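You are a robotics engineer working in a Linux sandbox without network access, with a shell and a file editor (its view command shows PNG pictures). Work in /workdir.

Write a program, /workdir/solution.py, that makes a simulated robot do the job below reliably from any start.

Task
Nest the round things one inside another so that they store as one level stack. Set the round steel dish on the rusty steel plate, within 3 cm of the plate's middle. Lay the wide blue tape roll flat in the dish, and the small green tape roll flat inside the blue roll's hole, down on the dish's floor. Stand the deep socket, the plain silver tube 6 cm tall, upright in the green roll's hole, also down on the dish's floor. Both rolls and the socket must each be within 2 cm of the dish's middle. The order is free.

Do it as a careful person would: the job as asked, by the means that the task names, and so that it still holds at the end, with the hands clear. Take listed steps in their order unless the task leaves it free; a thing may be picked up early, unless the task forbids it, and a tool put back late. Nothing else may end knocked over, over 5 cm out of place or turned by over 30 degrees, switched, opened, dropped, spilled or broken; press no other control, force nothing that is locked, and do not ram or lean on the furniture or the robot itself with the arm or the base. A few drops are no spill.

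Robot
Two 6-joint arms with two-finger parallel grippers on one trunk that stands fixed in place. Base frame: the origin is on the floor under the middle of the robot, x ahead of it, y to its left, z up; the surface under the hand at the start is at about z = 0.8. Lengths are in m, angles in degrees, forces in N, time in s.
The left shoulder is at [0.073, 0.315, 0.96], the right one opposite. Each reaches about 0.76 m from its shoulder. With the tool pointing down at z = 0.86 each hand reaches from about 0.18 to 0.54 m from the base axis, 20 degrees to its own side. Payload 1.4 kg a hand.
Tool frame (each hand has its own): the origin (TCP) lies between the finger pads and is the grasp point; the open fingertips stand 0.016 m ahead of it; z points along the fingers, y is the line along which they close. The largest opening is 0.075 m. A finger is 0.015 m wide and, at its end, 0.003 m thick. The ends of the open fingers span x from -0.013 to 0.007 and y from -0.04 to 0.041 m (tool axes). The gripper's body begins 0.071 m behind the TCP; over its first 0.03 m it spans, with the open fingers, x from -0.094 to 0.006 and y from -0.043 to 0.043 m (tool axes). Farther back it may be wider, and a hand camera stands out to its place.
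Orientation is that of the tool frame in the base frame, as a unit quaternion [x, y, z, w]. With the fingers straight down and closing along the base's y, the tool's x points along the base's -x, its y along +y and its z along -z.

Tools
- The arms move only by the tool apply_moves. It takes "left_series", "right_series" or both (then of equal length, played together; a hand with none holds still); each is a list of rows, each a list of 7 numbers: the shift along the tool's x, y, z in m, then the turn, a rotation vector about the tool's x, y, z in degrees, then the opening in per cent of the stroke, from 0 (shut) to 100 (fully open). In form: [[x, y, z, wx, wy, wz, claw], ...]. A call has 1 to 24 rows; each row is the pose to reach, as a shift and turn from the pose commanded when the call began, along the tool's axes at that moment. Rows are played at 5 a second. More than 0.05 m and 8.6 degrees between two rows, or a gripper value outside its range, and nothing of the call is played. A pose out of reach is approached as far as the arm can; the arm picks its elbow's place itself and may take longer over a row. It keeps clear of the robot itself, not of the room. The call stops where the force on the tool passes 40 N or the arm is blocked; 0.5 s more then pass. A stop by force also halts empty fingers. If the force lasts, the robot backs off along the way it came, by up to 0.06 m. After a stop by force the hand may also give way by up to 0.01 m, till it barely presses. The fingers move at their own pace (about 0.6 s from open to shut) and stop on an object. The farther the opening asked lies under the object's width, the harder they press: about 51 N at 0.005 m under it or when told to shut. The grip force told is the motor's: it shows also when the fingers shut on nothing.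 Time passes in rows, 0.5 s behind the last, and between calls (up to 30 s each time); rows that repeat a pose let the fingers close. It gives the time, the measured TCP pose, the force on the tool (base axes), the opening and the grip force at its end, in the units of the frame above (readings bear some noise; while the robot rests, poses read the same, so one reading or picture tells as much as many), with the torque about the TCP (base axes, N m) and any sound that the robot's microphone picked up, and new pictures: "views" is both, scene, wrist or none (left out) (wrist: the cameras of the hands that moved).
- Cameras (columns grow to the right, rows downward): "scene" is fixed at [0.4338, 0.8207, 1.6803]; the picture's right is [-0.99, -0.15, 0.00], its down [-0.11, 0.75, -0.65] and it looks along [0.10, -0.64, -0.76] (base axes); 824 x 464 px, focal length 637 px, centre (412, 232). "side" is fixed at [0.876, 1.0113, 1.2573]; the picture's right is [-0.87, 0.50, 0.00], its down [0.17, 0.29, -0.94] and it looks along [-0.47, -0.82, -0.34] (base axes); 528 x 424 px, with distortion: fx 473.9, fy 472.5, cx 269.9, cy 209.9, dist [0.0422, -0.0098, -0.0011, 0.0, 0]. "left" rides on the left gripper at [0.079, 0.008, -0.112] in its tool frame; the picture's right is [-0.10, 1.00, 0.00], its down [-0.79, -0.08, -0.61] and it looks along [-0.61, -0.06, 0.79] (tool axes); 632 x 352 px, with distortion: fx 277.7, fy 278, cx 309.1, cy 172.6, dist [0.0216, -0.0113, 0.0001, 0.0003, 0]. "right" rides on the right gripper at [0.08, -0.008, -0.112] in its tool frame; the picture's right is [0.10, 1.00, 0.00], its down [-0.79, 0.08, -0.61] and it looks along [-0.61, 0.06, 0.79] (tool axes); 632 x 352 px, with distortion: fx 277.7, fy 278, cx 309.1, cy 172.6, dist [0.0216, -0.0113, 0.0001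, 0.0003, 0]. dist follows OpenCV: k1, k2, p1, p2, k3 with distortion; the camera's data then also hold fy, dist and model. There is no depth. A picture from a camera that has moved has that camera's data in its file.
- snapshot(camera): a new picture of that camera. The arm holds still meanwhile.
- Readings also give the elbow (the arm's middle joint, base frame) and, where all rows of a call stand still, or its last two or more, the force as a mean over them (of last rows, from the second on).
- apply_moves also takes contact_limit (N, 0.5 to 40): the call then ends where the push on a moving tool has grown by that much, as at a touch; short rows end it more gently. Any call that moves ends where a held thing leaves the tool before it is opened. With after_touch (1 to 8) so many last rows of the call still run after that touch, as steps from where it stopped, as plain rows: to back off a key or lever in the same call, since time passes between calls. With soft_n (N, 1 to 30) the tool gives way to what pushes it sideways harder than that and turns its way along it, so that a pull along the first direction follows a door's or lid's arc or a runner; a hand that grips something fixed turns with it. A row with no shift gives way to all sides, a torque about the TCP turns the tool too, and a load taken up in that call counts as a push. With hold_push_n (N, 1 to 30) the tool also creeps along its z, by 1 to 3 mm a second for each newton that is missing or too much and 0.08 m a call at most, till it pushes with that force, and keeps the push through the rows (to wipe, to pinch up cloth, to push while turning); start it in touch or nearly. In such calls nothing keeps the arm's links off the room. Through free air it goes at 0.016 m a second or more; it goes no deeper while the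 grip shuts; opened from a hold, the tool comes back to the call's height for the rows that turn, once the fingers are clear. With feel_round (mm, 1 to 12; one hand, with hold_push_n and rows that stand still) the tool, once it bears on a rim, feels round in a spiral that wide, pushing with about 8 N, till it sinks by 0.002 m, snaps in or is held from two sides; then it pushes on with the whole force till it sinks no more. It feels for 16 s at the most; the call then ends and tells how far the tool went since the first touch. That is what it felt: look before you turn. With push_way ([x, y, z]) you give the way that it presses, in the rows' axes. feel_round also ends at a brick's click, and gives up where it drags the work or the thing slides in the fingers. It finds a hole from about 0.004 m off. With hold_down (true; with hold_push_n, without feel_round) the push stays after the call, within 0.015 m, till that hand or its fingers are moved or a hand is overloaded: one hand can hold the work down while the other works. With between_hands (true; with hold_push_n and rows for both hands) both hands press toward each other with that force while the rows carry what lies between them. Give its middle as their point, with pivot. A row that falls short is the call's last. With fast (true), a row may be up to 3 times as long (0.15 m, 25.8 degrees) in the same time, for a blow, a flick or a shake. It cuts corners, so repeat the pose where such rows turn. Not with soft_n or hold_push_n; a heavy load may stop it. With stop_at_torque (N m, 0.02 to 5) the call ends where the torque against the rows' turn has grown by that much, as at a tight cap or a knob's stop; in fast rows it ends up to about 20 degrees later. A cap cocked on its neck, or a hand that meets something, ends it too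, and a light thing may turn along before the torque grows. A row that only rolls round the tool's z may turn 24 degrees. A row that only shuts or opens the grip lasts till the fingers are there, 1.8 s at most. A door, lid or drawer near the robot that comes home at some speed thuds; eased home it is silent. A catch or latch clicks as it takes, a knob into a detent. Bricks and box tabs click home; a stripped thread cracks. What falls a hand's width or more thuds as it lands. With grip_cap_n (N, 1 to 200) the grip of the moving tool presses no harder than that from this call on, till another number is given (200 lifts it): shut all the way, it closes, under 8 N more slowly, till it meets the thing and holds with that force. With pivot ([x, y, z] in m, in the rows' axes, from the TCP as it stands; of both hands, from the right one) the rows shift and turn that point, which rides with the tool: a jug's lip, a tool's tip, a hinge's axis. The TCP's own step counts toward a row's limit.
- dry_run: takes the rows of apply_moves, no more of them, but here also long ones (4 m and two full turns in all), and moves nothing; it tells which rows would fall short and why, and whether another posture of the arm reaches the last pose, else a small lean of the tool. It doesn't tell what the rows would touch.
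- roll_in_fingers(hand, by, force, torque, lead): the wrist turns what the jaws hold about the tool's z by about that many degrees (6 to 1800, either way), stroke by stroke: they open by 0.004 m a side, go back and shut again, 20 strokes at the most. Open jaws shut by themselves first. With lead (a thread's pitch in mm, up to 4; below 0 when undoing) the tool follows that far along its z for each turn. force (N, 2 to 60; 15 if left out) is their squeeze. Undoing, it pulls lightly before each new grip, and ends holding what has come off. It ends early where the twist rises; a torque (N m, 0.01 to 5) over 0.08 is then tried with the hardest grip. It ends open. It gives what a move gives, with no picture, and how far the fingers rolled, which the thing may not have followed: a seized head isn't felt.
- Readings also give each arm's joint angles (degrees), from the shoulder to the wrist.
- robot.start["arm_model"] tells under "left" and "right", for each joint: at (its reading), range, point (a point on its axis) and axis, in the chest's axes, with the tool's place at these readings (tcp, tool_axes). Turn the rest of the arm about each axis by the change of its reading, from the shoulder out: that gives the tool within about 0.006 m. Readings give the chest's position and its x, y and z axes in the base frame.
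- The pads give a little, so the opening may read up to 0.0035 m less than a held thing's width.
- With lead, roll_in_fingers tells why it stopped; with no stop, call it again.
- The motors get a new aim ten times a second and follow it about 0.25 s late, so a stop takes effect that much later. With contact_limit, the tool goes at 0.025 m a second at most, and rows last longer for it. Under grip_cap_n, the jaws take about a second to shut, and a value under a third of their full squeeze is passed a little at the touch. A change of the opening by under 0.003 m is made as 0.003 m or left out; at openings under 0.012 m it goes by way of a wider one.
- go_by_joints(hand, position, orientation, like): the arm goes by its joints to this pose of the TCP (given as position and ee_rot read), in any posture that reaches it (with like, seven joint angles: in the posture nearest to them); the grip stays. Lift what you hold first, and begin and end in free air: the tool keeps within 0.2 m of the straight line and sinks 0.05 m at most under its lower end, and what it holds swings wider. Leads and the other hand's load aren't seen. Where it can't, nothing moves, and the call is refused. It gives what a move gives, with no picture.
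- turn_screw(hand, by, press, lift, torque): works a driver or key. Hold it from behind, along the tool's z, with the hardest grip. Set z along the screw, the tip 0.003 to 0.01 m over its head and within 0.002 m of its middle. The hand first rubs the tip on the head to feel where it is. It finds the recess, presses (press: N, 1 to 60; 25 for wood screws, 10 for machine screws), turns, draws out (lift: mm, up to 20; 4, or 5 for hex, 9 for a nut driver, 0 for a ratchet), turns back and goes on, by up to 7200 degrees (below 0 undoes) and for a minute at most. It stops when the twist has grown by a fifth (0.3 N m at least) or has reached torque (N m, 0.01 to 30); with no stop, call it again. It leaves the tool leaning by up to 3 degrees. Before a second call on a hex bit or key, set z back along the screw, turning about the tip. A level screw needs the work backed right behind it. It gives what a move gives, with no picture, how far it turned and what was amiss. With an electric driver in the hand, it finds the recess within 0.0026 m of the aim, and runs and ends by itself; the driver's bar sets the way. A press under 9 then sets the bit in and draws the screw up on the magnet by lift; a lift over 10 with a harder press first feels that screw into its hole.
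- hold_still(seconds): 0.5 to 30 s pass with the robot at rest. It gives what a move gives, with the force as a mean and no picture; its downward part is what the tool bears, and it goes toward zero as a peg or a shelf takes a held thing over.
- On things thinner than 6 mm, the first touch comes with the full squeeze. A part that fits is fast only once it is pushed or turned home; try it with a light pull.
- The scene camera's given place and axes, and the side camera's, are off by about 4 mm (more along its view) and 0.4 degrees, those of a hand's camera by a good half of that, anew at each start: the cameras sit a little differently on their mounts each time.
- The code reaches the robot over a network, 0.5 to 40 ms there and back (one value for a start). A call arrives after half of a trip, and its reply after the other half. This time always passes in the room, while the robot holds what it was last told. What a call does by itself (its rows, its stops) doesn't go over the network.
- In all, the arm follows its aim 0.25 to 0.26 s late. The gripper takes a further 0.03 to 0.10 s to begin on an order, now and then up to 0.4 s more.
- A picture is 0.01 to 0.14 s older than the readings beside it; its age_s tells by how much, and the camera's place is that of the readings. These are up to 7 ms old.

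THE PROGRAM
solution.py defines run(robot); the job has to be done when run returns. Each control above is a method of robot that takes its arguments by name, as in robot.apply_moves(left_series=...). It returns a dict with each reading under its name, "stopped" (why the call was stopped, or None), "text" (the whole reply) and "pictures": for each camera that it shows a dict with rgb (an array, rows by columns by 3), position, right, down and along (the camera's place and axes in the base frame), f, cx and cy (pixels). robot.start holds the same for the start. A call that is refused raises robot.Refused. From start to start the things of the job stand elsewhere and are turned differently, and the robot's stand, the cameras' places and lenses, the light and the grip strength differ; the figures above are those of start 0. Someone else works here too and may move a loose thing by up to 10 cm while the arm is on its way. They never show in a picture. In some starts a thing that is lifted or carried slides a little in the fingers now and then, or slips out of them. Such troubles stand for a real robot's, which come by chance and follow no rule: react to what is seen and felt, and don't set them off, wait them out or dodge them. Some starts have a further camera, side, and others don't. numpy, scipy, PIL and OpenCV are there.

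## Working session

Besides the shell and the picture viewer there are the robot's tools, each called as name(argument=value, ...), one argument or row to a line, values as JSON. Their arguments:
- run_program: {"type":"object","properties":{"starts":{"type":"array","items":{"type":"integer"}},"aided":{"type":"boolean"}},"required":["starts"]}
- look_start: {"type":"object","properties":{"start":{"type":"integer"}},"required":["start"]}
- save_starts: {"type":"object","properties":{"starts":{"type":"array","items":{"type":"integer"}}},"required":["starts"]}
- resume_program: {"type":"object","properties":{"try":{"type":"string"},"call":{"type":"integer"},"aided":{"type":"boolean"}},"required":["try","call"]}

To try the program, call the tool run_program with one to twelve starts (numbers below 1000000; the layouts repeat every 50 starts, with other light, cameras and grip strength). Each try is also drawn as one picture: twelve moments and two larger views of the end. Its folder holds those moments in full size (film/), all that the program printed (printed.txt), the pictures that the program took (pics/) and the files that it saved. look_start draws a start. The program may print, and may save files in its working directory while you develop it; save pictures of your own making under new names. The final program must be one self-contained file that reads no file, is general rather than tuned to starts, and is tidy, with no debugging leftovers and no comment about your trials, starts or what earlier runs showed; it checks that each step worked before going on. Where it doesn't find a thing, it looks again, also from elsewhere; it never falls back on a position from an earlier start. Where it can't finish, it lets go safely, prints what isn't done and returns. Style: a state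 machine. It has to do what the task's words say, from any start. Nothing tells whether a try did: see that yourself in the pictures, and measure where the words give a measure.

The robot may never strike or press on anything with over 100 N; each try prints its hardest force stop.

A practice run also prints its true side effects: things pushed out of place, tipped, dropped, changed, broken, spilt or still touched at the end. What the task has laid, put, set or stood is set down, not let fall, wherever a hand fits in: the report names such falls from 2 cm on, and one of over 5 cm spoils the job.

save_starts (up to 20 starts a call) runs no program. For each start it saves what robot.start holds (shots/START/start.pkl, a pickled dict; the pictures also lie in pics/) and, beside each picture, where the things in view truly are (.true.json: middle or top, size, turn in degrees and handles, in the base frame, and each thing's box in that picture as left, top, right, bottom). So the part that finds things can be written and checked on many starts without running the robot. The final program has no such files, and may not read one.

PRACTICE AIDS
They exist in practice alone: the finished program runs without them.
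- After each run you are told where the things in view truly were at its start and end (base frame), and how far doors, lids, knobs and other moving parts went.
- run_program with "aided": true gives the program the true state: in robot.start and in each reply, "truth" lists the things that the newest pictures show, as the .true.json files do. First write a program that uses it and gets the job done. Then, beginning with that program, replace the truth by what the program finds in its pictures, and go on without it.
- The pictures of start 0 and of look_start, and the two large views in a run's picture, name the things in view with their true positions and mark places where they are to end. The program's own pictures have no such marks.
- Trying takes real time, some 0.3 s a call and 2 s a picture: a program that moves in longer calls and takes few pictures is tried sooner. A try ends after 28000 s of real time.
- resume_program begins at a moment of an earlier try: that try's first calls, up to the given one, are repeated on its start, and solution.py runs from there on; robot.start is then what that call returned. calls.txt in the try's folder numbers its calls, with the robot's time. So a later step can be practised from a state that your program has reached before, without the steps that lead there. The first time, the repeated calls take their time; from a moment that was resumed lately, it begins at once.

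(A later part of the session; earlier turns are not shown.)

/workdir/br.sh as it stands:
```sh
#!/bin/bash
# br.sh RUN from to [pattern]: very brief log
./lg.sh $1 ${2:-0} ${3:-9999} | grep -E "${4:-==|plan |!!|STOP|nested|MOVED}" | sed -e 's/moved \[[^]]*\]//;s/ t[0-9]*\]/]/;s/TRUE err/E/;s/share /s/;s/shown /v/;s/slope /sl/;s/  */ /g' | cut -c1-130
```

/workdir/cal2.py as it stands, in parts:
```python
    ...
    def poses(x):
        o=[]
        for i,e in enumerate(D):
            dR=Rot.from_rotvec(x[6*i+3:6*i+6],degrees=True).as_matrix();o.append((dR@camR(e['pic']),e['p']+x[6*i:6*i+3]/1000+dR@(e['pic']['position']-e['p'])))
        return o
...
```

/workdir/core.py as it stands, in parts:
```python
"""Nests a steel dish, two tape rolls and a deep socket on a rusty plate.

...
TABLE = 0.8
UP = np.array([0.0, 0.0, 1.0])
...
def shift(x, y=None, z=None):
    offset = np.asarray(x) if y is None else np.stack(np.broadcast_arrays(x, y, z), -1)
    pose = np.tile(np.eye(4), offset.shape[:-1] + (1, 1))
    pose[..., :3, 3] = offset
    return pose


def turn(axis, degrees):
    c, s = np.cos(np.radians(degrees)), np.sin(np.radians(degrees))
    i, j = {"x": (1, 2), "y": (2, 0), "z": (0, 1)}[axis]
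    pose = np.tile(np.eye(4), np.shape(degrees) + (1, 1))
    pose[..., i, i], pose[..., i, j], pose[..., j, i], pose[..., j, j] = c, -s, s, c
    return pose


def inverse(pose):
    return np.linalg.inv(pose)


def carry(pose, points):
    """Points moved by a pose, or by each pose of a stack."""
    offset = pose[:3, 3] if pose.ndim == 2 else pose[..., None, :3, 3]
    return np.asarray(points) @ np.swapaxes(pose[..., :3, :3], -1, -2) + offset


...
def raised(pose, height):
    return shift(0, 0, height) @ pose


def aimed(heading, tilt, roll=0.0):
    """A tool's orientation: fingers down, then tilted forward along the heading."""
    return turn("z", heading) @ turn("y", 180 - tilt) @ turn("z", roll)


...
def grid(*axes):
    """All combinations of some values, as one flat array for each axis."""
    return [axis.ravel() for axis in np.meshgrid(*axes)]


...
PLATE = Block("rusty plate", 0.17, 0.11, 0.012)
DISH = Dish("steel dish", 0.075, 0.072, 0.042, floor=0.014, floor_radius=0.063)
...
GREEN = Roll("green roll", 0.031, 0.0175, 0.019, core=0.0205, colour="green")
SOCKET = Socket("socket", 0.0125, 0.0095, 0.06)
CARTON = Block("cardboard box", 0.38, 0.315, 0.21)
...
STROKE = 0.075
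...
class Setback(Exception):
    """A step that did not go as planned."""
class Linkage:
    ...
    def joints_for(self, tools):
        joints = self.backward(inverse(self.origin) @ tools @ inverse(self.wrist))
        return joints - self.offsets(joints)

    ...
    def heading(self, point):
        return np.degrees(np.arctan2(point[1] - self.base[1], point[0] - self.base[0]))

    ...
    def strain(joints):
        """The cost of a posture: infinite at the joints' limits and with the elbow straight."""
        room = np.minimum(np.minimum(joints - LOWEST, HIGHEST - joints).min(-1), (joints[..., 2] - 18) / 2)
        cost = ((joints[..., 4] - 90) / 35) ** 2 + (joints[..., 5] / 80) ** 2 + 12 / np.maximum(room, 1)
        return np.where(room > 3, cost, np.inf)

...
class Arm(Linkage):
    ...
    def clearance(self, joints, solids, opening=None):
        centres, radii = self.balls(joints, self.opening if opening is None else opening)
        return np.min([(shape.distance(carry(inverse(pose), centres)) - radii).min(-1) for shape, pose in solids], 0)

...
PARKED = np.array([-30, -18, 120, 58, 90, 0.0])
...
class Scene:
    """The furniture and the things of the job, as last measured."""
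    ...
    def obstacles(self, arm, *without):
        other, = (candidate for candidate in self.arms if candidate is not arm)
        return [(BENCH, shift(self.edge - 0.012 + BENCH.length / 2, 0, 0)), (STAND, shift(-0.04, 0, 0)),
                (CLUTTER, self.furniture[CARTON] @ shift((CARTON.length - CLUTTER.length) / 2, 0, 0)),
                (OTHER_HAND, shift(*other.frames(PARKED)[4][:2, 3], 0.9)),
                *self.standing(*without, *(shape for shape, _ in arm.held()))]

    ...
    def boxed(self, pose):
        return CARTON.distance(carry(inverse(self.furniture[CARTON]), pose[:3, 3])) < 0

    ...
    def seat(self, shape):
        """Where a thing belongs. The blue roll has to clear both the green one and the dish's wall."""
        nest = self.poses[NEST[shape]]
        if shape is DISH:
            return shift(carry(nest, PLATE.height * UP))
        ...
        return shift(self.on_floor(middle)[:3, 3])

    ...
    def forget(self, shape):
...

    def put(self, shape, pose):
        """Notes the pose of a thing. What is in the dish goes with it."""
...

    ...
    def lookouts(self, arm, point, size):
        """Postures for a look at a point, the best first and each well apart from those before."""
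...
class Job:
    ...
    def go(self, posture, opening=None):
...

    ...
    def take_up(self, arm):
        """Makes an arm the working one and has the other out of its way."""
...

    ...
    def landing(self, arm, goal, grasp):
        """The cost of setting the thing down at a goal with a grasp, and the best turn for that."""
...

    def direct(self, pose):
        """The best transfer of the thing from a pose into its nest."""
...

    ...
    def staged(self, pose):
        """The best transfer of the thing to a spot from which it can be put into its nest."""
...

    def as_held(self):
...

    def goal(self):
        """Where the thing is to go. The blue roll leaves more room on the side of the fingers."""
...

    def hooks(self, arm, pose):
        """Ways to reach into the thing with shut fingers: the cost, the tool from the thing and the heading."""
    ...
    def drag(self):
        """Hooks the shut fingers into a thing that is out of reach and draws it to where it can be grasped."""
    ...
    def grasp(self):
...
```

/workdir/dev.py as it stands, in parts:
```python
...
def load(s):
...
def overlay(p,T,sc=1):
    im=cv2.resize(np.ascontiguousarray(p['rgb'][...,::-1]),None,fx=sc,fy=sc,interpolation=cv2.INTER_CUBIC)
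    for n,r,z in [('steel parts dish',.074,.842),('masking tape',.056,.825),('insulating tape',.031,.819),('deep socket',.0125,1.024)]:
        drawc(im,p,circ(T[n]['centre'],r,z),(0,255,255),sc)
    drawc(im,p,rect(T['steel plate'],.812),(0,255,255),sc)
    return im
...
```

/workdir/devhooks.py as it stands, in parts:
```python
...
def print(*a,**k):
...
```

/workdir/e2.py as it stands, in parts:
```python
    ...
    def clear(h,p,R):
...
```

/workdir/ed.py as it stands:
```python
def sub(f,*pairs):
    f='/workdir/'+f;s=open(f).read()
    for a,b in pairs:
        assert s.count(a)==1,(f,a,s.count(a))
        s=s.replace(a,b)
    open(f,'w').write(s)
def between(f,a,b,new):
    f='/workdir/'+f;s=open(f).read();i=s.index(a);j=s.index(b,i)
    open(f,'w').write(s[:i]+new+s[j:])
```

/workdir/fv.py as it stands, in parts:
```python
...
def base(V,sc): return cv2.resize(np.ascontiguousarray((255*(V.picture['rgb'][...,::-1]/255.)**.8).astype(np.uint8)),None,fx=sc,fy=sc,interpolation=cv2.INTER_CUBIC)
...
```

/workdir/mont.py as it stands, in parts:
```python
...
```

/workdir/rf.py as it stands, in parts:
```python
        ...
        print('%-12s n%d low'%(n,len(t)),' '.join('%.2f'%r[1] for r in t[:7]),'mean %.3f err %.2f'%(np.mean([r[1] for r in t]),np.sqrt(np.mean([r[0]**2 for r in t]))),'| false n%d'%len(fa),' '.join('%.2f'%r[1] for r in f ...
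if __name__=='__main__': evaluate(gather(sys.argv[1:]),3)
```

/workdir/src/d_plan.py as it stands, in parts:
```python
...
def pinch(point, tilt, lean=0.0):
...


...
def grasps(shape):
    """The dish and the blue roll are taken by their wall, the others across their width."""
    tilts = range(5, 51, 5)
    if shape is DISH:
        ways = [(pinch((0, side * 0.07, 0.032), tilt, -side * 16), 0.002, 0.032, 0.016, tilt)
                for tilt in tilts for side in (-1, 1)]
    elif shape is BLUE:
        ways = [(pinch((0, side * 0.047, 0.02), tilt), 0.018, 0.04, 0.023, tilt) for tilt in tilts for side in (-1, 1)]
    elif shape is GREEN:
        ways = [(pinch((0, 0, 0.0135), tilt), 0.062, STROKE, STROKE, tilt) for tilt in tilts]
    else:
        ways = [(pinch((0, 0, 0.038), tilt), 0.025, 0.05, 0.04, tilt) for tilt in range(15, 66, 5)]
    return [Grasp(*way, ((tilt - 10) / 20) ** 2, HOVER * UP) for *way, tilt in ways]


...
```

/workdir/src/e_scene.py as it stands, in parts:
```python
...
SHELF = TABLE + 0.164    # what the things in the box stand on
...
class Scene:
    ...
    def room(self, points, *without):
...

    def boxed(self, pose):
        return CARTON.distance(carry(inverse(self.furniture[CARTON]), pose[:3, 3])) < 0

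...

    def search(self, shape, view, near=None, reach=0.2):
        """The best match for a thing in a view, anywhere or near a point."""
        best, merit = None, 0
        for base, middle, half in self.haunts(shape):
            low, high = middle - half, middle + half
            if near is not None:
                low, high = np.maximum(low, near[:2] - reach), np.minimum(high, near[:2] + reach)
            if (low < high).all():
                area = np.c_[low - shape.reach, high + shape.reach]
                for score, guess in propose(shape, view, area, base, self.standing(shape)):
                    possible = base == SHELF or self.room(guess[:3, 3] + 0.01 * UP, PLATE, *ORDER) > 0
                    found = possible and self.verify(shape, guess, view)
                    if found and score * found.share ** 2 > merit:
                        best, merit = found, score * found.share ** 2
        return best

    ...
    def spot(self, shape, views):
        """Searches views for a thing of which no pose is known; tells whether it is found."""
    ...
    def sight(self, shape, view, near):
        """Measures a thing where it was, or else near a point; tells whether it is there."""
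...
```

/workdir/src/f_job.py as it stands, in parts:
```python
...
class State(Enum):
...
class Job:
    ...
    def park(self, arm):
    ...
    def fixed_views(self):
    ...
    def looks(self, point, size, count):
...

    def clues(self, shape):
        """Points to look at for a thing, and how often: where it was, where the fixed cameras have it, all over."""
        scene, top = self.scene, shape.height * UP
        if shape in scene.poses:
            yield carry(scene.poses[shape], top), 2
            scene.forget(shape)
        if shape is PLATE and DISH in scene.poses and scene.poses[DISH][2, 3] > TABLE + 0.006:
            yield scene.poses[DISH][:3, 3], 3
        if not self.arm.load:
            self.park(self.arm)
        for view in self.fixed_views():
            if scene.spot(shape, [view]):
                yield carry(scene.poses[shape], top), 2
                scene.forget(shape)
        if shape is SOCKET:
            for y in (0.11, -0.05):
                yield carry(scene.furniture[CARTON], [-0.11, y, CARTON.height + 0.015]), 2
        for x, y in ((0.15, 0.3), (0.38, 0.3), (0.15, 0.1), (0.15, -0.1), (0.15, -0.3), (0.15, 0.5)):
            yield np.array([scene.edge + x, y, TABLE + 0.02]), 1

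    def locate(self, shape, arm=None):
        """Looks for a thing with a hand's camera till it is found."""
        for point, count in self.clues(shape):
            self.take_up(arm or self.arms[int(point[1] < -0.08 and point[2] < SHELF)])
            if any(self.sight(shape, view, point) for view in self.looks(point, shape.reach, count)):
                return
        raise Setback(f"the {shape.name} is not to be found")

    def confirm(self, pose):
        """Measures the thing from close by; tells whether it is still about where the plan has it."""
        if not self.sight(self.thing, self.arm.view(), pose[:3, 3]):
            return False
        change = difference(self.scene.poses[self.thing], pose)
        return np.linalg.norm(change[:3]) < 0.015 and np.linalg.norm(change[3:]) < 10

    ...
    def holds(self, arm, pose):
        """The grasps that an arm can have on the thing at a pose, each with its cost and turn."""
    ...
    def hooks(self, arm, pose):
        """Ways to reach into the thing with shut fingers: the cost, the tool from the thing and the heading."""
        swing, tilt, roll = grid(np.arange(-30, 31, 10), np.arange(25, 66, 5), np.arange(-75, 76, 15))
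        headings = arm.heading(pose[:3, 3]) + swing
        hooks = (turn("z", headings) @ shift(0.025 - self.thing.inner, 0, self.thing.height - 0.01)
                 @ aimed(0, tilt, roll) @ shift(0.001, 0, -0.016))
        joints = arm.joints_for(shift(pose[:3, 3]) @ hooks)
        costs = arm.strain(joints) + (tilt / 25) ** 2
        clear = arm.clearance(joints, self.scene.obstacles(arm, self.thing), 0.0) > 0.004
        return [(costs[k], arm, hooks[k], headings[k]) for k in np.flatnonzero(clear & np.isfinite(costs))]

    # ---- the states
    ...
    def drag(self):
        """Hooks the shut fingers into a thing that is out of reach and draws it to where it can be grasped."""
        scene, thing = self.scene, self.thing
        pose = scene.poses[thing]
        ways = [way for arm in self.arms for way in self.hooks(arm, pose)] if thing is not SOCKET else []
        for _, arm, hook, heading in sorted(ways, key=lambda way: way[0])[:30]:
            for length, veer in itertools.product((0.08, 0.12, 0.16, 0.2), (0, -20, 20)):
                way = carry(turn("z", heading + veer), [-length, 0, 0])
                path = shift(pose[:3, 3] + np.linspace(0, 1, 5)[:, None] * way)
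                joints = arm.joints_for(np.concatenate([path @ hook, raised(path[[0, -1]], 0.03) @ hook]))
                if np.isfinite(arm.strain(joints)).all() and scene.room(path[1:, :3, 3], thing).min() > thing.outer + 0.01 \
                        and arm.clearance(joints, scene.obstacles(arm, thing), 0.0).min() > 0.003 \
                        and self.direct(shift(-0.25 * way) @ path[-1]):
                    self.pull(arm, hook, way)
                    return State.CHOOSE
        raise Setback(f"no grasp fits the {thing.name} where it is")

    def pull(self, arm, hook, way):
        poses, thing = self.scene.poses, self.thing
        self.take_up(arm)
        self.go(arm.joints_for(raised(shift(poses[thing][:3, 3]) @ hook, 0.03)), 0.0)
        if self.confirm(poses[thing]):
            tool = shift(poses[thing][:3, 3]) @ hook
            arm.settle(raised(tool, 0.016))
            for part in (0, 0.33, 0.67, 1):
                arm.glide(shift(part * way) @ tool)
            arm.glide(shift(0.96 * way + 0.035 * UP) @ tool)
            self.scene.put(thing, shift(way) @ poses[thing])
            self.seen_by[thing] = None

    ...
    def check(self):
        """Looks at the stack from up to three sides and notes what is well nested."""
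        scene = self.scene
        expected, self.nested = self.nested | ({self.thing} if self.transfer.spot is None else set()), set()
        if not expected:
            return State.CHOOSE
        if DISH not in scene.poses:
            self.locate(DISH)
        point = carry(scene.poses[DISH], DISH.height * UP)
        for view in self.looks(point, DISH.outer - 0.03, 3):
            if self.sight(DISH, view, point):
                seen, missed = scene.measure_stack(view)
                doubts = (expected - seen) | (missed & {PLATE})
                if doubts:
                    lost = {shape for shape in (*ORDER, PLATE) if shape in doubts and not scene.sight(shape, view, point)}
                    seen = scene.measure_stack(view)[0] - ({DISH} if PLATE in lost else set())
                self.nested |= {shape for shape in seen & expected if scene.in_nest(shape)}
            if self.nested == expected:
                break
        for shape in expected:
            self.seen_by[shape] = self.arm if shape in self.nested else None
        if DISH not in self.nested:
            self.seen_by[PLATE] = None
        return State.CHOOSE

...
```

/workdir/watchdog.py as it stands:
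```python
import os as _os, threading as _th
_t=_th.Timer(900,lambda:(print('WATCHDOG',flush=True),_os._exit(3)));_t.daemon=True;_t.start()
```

```bash
cd /workdir && cat > tp.py <<'E'
"""offline planning from the truth"""
from dev import *
import core as C,time,sys
np.set_printoptions(precision=0,suppress=True,linewidth=190)
N={'steel plate':C.PLATE,'steel parts dish':C.DISH,'masking tape':C.BLUE,'insulating tape':C.GREEN,'deep socket':C.SOCKET}
class R:
    class Refused(Exception): pass
def setup(s):
    d,T=load(s);r=R();r.start=d;j=C.Job(r);so=np.array(T['deep socket']['centre'])
    j.scene=sc=C.Scene(j.arms,C.shift(so[0]+.11,so[1]-.134,.8));sc.furniture[C.PAIL]=C.shift(so[0]-.044,so[1]-.515,.8)
    for n,sh in N.items():
        c=np.array(T[n]['centre']);sc.poses[sh]=C.shift(c-[0,0,sh.height/2])@C.turn('z',T[n]['yaw'] if sh is C.PLATE else 0)
    for a in j.arms: a.joints=C.PARKED.copy();a.follow=lambda p,*k,a=a:setattr(a,'joints',np.array(p[-1]))
    return j
def tilt(T): return round(float(np.degrees(np.arccos(np.clip(-T[2,2],-1,1)))))
def job(s,j=None):
    j=j or setup(s);sc=j.scene;o=[]
    for th in C.ORDER:
        j.thing=th
        for k in range(4):
            pose=sc.poses[th];t=(None if sc.boxed(pose) else j.direct(pose)) or j.staged(pose)
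            try:
                if not t:
                    def pull(arm,hook,way): o.append('drag%d/%d'%(np.linalg.norm(way)*100,tilt(hook)));j.take_up(arm);j.go(arm.joints_for(C.raised(C.shift(pose[:3,3])@hook,.03)),0.);sc.put(th,C.shift(way)@pose);arm.joints=arm.joints_for(C.shift(way+pose[:3,3]+[0,0,.035])@hook)
                    j.pull=pull;j.drag();continue
                j.take_up(t.arm);a=t.arm;j.transfer=t
                if not list(C.itertools.islice(sc.lookouts(a,C.carry(pose,th.height*C.UP),th.reach),1)): o.append('NOLOOK')
                hold=t.pick@t.grasp.tool;j.go(a.joints_for(C.shift(t.grasp.exit)@pose@hold),t.grasp.opening);sc.forget(th);a.load=th,C.inverse(hold);a.opening=0
                g=j.goal();c,put=j.landing(a,g,j.as_held());j.go(a.joints_for(C.raised(g,C.HOVER)@put@hold));a.load=None;a.opening=t.grasp.release;sc.put(th,g)
                o.append('%s%d:%.0f'%(a.side[0].upper(),tilt(t.grasp.tool),t.cost)+('>%d,%d'%((g[0,3]-sc.edge)*100,g[1,3]*100) if t.spot is not None else ''))
                if t.spot is None: break
            except C.Setback as e: o.append('FAIL(%s)'%e);j.arm.load=None;sc.put(th,sc.seat(th));break
        o.append('|')
    return o
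if __name__=='__main__':
    for s in (map(int,sys.argv[1:]) if sys.argv[1:] else range(40)):
        t=time.time();print(s,*job(s),'%.0fs'%(time.time()-t),flush=True)
E
timeout 550 python3 tp.py
```

```text
0 L25:3 | FAIL(no grasp fits the green roll where it is) | R30:4 | L82:11>5,-25 R30:3 | 6s
1 L19:3 | L25:7 | R15:3 | L70:8>10,29 L20:2 | 2s
2 L22:3 | drag16/45 L20:6 | R10:3 | L62:6>30,19 L25:3 | 2s
3 L19:2 | drag8/35 L20:6 | R20:4 | L66:7>25,29 L20:2 | 1s
4 L22:3 | drag8/35 L20:6 | R10:3 | L70:8>10,24 L20:2 | 2s
5 L22:3 | FAIL(no grasp fits the green roll where it is) | R15:3 | L74:9>7,9 R25:3 | 4s
6 L19:2 | drag16/50 L20:5 | R10:3 | L62:5>30,29 L20:2 | 2s
7 L22:3 | drag16/45 L15:5 | R15:3 | L62:6>30,19 L25:3 | 2s
8 L22:3 | L25:7 | R10:3 | L66:7>25,29 L25:3 | 1s
9 L19:2 | drag16/55 L20:6 | L15:3 | L62:5>30,29 L20:2 | 2s
10 L19:2 | drag8/35 L25:6 | R10:3 | L62:5>30,24 L15:2 | 2s
11 L19:2 | drag8/35 L25:6 | R10:3 | L62:6>30,19 L25:2 | 2s
12 L19:2 | drag12/45 L20:5 | R10:3 | L62:5>30,24 L15:2 | 2s
13 L22:3 | drag16/55 L20:6 | R10:3 | L62:6>30,19 L25:3 | 2s
14 L19:3 | drag16/40 L15:5 | R10:3 | L70:8>10,34 L15:2 | 2s
15 L19:3 | drag8/35 L25:6 | R10:3 | L62:6>30,19 L25:3 | 2s
16 L22:3 | drag12/40 L25:6 | R20:3 | L82:11>5,-25 R25:2 | 1s
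17 L29:4 | FAIL(no grasp fits the green roll where it is) | R25:4 | L82:11>5,-25 R30:3 | 9s
18 L22:3 | drag8/30 L25:6 | R20:3 | L66:7>25,29 L30:3 | 2s
19 L19:2 | drag12/30 L10:5 | R10:3 | L62:5>30,24 L15:2 | 2s
20 L22:3 | drag16/50 L20:6 | R15:3 | L62:6>30,19 L25:3 | 2s
21 L22:3 | drag12/40 L20:6 | R30:5 | L70:8>10,39 L25:2 | 2s
22 L19:2 | drag12/40 L20:5 | R10:3 | L62:5>30,19 L15:2 | 2s
23 L19:3 | drag12/45 L20:6 | R25:4 | L62:5>30,29 L20:2 | 2s
24 L22:3 | FAIL(no grasp fits the green roll where it is) | R10:3 | L82:12>7,9 R30:3 | 6s
25 L19:3 | L20:6 | L15:3 | L62:5>30,24 L20:3 | 2s
26 L19:3 | drag16/45 L20:6 | R10:3 | L66:7>25,29 L20:2 | 2s
27 L19:2 | drag8/35 L15:5 | R25:4 | L62:5>30,29 L20:2 | 2s
28 L19:2 | drag7/25 L10:4 | R15:3 | L62:6>30,19 L25:2 | 2s
29 L19:2 | drag8/35 L25:6 | R10:3 | L62:6>30,19 L25:3 | 2s
30 L19:3 | drag8/25 L15:5 | R10:3 | L62:6>30,19 L25:3 | 2s
31 L19:2 | drag20/50 L15:5 | R10:3 | L66:7>25,29 L20:2 | 2s
32 L22:2 | drag12/40 L20:6 | R10:3 | L62:6>30,19 L25:3 | 2s
33 L22:3 | drag16/45 L20:5 | R15:3 | L70:8>10,34 L15:2 | 2s
34 L22:3 | drag16/45 L20:6 | R15:3 | L62:6>30,19 L25:3 | 2s
35 L19:2 | drag8/30 L15:5 | R10:3 | L62:5>30,24 L15:2 | 2s
36 L22:3 | drag8/35 L20:6 | R10:3 | L74:9>10,24 L20:2 | 2s
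37 L22:3 | drag12/45 L20:6 | R15:3 | L62:6>30,19 L25:3 | 2s
38 L22:3 | drag16/40 L15:6 | R20:3 | L62:6>30,19 L25:3 | 2s
39 L19:2 | drag8/35 L25:6 | L20:3 | L62:6>30,24 L25:2 | 2s
```

```bash
cd /workdir && cat > t8.py <<'E'
from tp import *
for s in (0,5,17,24,31):
    j=setup(s);sc=j.scene;sc.put(C.DISH,sc.seat(C.DISH));j.thing=C.GREEN;pose=sc.poses[C.GREEN];a=j.arms[0]
    print(s,'green',pose[:2,3]*1000,'r %.3f'%np.linalg.norm(pose[:2,3]-a.base[:2]),'plate',sc.poses[C.PLATE][:2,3]*1000,'box left %.0f front %.0f'%((sc.furniture[C.CARTON][1,3]+.1575)*1000,(sc.furniture[C.CARTON][0,3]-.19)*1000),'hooks',len(j.hooks(a,pose)))
    swing,tl,roll=C.grid(np.arange(-30,31,10),np.arange(25,81,5),np.arange(-105,106,15))
    h=a.heading(pose[:3,3])+swing
    H=C.turn('z',h)@C.shift(.025-C.GREEN.inner,0,.009)@C.aimed(0,tl,roll)@C.shift(.001,0,-.016)
    q=a.joints_for(C.shift(pose[:3,3])@H);st=a.strain(q);ok=np.isfinite(st)
    cl=a.clearance(q,sc.obstacles(a,C.GREEN),0.)
    for t in np.unique(tl[ok]):
        m=ok&(tl==t);k=np.flatnonzero(m)[cl[m].argmax()];print('   tilt',t,'n',m.sum(),'clear',(cl[m]>.004).sum(),'best %.1f'%(cl[k]*1000),'swing',swing[k],'roll',roll[k],'q',q[k])
all=[]
for s in range(40):
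    d,T=load(s);all.append(np.linalg.norm(np.array(T['insulating tape']['centre'][:2])-[.06,.3]))
print(np.sort(all)[-12:]*1000)
E
python3 t8.py
```

```text
0 green [755. 196.] r 0.703 plate [568. -32.] box left 88 front 688 hooks 35
   tilt 40 n 2 clear 1 best 7.8 swing -10 roll 105 q [  11.   80.   26.   34.   85. -111.]
   tilt 45 n 16 clear 11 best 7.7 swing -10 roll 105 q [  10.   72.   45.   17.   84. -111.]
   tilt 50 n 36 clear 18 best 7.7 swing 0 roll -105 q [  4.  71.  52.   7.  87. 102.]
   tilt 55 n 71 clear 17 best 6.0 swing 0 roll -90 q [ 4. 70. 56. -1. 86. 87.]
   tilt 60 n 85 clear 18 best 5.9 swing 0 roll -90 q [  4.  69.  63. -12.  86.  88.]
   tilt 65 n 95 clear 9 best 4.2 swing 0 roll -75 q [  4.  69.  65. -20.  86.  73.]
   tilt 70 n 103 clear 0 best -2.9 swing -10 roll 75 q [ 10.  68.  72. -31.  82. -78.]
   tilt 75 n 103 clear 0 best -10.4 swing -10 roll 75 q [ 10.  70.  74. -40.  82. -77.]
   tilt 80 n 105 clear 0 best -18.0 swing -10 roll 75 q [ 10.  73.  74. -48.  81. -77.]
5 green [762. 118.] r 0.725 plate [501. -87.] box left 38 front 638 hooks 11
   tilt 50 n 8 clear 3 best 7.3 swing -10 roll 105 q [  16.   77.   38.   14.   84. -110.]
   tilt 55 n 26 clear 7 best 6.0 swing -10 roll 90 q [ 16.  75.  45.   5.  83. -95.]
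   tilt 60 n 55 clear 8 best 5.9 swing -10 roll 90 q [ 16.  73.  53.  -7.  83. -94.]
   tilt 65 n 75 clear 3 best 4.2 swing -10 roll 75 q [ 16.  73.  56. -15.  82. -79.]
   tilt 70 n 89 clear 0 best -2.9 swing -10 roll 75 q [ 16.  73.  61. -24.  82. -78.]
   tilt 75 n 91 clear 0 best -10.4 swing -10 roll 75 q [ 16.  75.  63. -34.  82. -77.]
   tilt 80 n 95 clear 0 best -18.0 swing -10 roll 75 q [ 16.  77.  64. -42.  81. -77.]
17 green [687. 325.] r 0.627 plate [566. -82.] box left 88 front 688 hooks 183
   tilt 25 n 10 clear 10 best 8.0 swing -10 roll 105 q [   1.   66.   45.   44.   87. -111.]
   tilt 30 n 34 clear 34 best 8.0 swing -10 roll -105 q [-8. 66. 48. 37. 82. 91.]
   tilt 35 n 73 clear 73 best 7.9 swing -20 roll -105 q [-10.  66.  50.  32.  74.  82.]
   tilt 40 n 97 clear 50 best 7.8 swing 30 roll 105 q [  8.  69.  46.  31. 114. -72.]
   tilt 45 n 101 clear 52 best 7.7 swing -30 roll -105 q [-13.  66.  56.  20.  63.  74.]
   tilt 50 n 101 clear 38 best 7.7 swing -30 roll -105 q [-14.  64.  63.  10.  60.  76.]
   tilt 55 n 101 clear 28 best 6.0 swing -30 roll -90 q [-14.  64.  66.   2.  57.  63.]
   tilt 60 n 101 clear 28 best 5.9 swing -30 roll -90 q [-15.  64.  71.  -8.  54.  66.]
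   tilt 65 n 103 clear 14 best 4.2 swing -20 roll -75 q [-13.  60.  84. -26.  63.  61.]
   tilt 70 n 103 clear 0 best -2.9 swing 10 roll 75 q [  6.  59.  94. -42. 107. -69.]
   tilt 75 n 103 clear 0 best -10.4 swing 0 roll -75 q [ -7.  60.  99. -55.  85.  74.]
   tilt 80 n 105 clear 0 best -18.0 swing 0 roll 75 q [  3.  63.  99. -63.  95. -74.]
24 green [747. 195.] r 0.695 plate [ 488. -100.] box left 88 front 688 hooks 49
   tilt 40 n 6 clear 4 best 7.8 swing -10 roll 105 q [  11.   74.   37.   28.   85. -111.]
   tilt 45 n 26 clear 21 best 7.7 swing -10 roll 105 q [  11.   69.   51.   15.   84. -111.]
   tilt 50 n 52 clear 22 best 7.7 swing 0 roll 105 q [  13.   68.   57.    4.   93. -102.]
   tilt 55 n 81 clear 18 best 6.0 swing 0 roll -90 q [ 4. 68. 60. -4. 86. 87.]
   tilt 60 n 91 clear 19 best 5.9 swing 0 roll 90 q [ 13.  67.  67. -14.  94. -88.]
   tilt 65 n 103 clear 12 best 4.2 swing 0 roll -75 q [  4.  67.  69. -22.  86.  73.]
   tilt 70 n 103 clear 0 best -2.9 swing -10 roll 75 q [ 10.  67.  75. -32.  82. -78.]
   tilt 75 n 103 clear 0 best -10.4 swing -10 roll 75 q [ 10.  69.  77. -41.  82. -77.]
   tilt 80 n 105 clear 0 best -18.0 swing -10 roll 75 q [ 10.  71.  78. -50.  81. -77.]
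31 green [768. 290.] r 0.708 plate [400. -12.] box left 138 front 638 hooks 20
   tilt 45 n 8 clear 8 best 7.7 swing 10 roll -105 q [ -1.  74.  41.  20.  96. 111.]
   tilt 50 n 28 clear 14 best 7.7 swing -10 roll 105 q [   2.   70.   52.    7.   84. -110.]
   tilt 55 n 61 clear 10 best 6.0 swing -10 roll 90 q [  3.  69.  57.  -1.  83. -95.]
   tilt 60 n 85 clear 11 best 5.9 swing 0 roll 90 q [  5.  70.  60. -10.  94. -88.]
   tilt 65 n 91 clear 5 best 4.2 swing 0 roll 75 q [  5.  70.  62. -18.  94. -73.]
   tilt 70 n 97 clear 0 best -2.9 swing -10 roll 75 q [  2.  69.  69. -29.  82. -78.]
   tilt 75 n 103 clear 0 best -10.4 swing -10 roll 75 q [  2.  71.  71. -38.  82. -77.]
   tilt 80 n 105 clear 0 best -18.0 swing -10 roll 75 q [  2.  74.  72. -46.  81. -77.]
[677. 685. 688. 691. 691. 693. 694. 695. 701. 703. 708. 725.]
```

```bash
cd /workdir && python3 - <<'E'
from ed import *
sub('src/d_plan.py',
('''        ways = [(pinch((0, 0, 0.0135), tilt), 0.062, STROKE, STROKE, tilt) for tilt in tilts]''',
'''        ways = [(pinch((0, 0, 0.0135 + 0.00007 * tilt), tilt), 0.062, STROKE, STROKE, tilt) for tilt in tilts[:8]]'''))
sub('src/e_scene.py',
('''    def search(self, shape, view, near=None, reach=0.2):
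        """The best match for a thing in a view, anywhere or near a point."""
        best, merit = None, 0
''','''    def search(self, shape, view, near=None):
        """The best match for a thing in a view, anywhere or near a point."""
        best, merit, reach = None, 0, 0.13 if shape is SOCKET else 0.2
'''))
between('src/f_job.py','    def locate(self','    def confirm(self','''    def locate(self, shape, arm=None):
        """Looks for a thing with a hand's camera till it is found, and has a second look if it is off to a side."""
        for point, count in self.clues(shape):
            self.take_up(arm or self.arms[int(point[1] < -0.08 and point[2] < SHELF)])
            for _ in range(3):
                if not any(self.sight(shape, view, point) for view in self.looks(point, shape.reach, count)):
                    break
                aim, point, count = point, self.scene.top(shape), 2
                if np.linalg.norm(point - aim) < 0.05:
                    return
        raise Setback(f"the {shape.name} is not to be found")

''')
between('src/f_job.py','    def clues(self','    def locate(self','''    def clues(self, shape):
        """Points to look at for a thing, and how often: where it was, where the fixed cameras have it, all over."""
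        scene = self.scene
        in_box = [carry(scene.furniture[CARTON], [-0.11, y, CARTON.height + 0.015]) for y in (0.11, -0.05)]
        if shape in scene.poses:
            yield scene.top(shape), 2
        elif shape is SOCKET and self.rounds[SOCKET] == 1:
            yield in_box[0], 2
        if shape is PLATE and DISH in scene.poses and scene.poses[DISH][2, 3] > TABLE + 0.006:
            scene.forget(shape)
            yield scene.poses[DISH][:3, 3], 3
        if not self.arm.load:
            self.park(self.arm)
        for view in self.fixed_views():
            scene.forget(shape)
            if scene.spot(shape, [view]):
                yield scene.top(shape), 2
        on_bench = [np.array([scene.edge + x, y, TABLE + 0.02])
                    for x, y in ((0.15, 0.3), (0.38, 0.3), (0.15, 0.1), (0.15, -0.1), (0.15, -0.3), (0.15, 0.5))]
        for point in on_bench + (in_box if shape is SOCKET else []):
            scene.forget(shape)
            yield point, 1
        scene.forget(shape)

''')
sub('src/e_scene.py',('''    def boxed(self, pose):''','''    def top(self, shape):
        return carry(self.poses[shape], shape.height * UP)

    def boxed(self, pose):'''))
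sub('src/f_job.py',("point = carry(scene.poses[DISH], DISH.height * UP)","point = scene.top(DISH)"),
("np.arange(25, 66, 5), np.arange(-75, 76, 15))","np.arange(25, 66, 5), np.arange(-90, 91, 15))"),
('''        """Ways to reach into the thing with shut fingers: the cost, the tool from the thing and the heading."""''',
'''        """Tool poses, from the thing's place, in which the shut fingers reach into it; the best first."""'''),
('''        headings = arm.heading(pose[:3, 3]) + swing
        hooks = (turn("z", headings) @ shift(''','''        hooks = (turn("z", arm.heading(pose[:3, 3]) + swing) @ shift('''),
('''        return [(costs[k], arm, hooks[k], headings[k]) for k in np.flatnonzero(clear & np.isfinite(costs))]
''','''        return [hooks[k] for k in np.argsort(costs) if clear[k] and np.isfinite(costs[k])][:30]

    def pulls(self, arm, pose):
        """Clear ways along which to draw the thing, each with the cost of the grasp at its end."""
        for length, veer in itertools.product((0.06, 0.1, 0.14, 0.18), (0, -20, 20)):
            way = carry(turn("z", arm.heading(pose[:3, 3]) + veer), [-length, 0, 0])
            path = pose[:3, 3] + np.linspace(0.25, 1, 4)[:, None] * way
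            if self.scene.room(path, self.thing).min() > self.thing.outer + 0.01:
                costs = [cost for cost, _, _ in self.holds(arm, shift(0.8 * way) @ pose)]
                if costs:
                    yield min(costs) + 20 * length, arm, way
'''))
between('src/f_job.py','''        ways = [way for arm in self.arms for way in self.hooks''','    def pull(self','''        pulls = [pull for arm in self.arms for pull in self.pulls(arm, pose)] if thing is not SOCKET else []
        for _, arm, way in sorted(pulls, key=lambda pull: pull[0]):
            path = shift(pose[:3, 3] + np.linspace(0, 1, 5)[:, None] * way)
            for hook in self.hooks(arm, pose):
                joints = arm.joints_for(np.concatenate([path, raised(path[[0, -1]], 0.03)]) @ hook)
                if np.isfinite(arm.strain(joints)).all() \\
                        and arm.clearance(joints, scene.obstacles(arm, thing), 0.0).min() > 0.003:
                    self.pull(arm, hook, way)
                    return State.CHOOSE
        raise Setback(f"no grasp fits the {thing.name} where it is")

''')
E
./build.sh devhooks.py; timeout 550 python3 tp.py | cut -d'|' -f2 | paste -sd' ' | fold -w 200; for s in 3 23 25; do ./br.sh 012_start$s 50 80 "plate \[" | head -3; done
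```

```text
 drag14/45 L35:7   L30:5   drag10/45 L35:6   L35:6   L40:7   drag14/55 L35:6   drag14/50 L25:5   drag6/45 L35:6   L30:6   drag10/55 L35:6   L40:7   L40:7   drag6/45 L30:6   drag10/55 L35:6   drag6/40 
L35:6   drag5/35 L30:6   drag10/40 L30:6   L40:8   drag6/30 L25:5   drag10/30 L15:4   drag14/50 L25:5   drag6/40 L30:6   drag6/40 L30:6   drag6/45 L35:6   drag10/45 L35:6   L20:5   drag10/45 L30:6   L
35:6   L30:5   L40:7   L30:6   drag10/50 L35:6   drag5/40 L35:6   drag10/45 L30:6   drag10/45 L30:6   L30:6   L35:6   drag10/45 L30:5   drag10/40 L30:5   L40:7 
[53] fit plate [53] at [449.8 67.8 799.7] sl0.2 s0.50 v0.07 E [0.8 -2.2 -0.3] 0
[56] fit plate [56] at [449.4 69.1 799.7] sl0.2 s0.44 v0.06 E [0.4 -0.9 -0.3] 0
[59] fit plate [59] at [447.7 67.4 801.2] sl0.7 s1.00 v0.96 E [-1.2 -2.6 1.2] 0
[53] fit plate [53] at [366.8 155.2 801.2] sl0.2 s0.81 v0.12 E [-0.2 -2.8 1.2] 0
[55] fit plate [55] at [367.4 156.7 801.2] sl0.2 s0.81 v0.12 E [0.4 -1.3 1.2] 0
[58] fit plate [58] at [367.2 153.6 801.3] sl0.4 s0.92 v0.92 E [0.2 -4.4 1.3] 0
[51] fit plate [51] at [445.8 30. 802.3] sl0.3 s1.00 v0.70 E [0.8 -1. 2.3] 0
[54] fit plate [54] at [444.9 29.4 802.8] sl0.3 s1.00 v0.87 E [-0. -1.6 2.8] 0
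[56] fit plate [56] at [444.4 28.8 803. ] sl0.3 s0.99 v0.92 E [-0.6 -2.2 3. ] 0
```

```bash
cd /workdir && ls && wc -l src/*.py && cat build.sh
```

```text
__pycache__
br.sh
build.sh
cal1.py
cal2.py
cal3.py
core.py
cs1.py
cs10.py
cs11.py
cs12.py
cs13.py
cs14.py
cs15.py
cs16.py
cs2.py
cs3.py
cs4.py
cs5.py
cs6.py
cs7.py
cs8.py
cs9.py
dev.py
devhooks.py
e1.py
e2.py
ed.py
explib.py
fitk.py
fv.py
kin.py
lg.sh
log.pkl
mock.py
mont.py
parse4.py
pics
rf.py
runs
shots
solution.py
src
src_ctx2
start0
t1.py
t2.py
t3.py
t4.py
t5.py
t6.py
t7.py
t8.py
tab.py
tp.py
v
watchdog.py
x_caldata.py
zs.py
  271 src/a_geo.py
  317 src/b_vision.py
  257 src/c_arm.py
   75 src/d_plan.py
  190 src/e_scene.py
  463 src/f_job.py
 1573 total
#!/bin/bash
# ./build.sh [extra dev file]
cd /workdir; cat src/*.py > core.py
if [ -n "$1" ]; then cat core.py watchdog.py "$@" > solution.py; else cp core.py solution.py; fi
python3 -m py_compile solution.py
```

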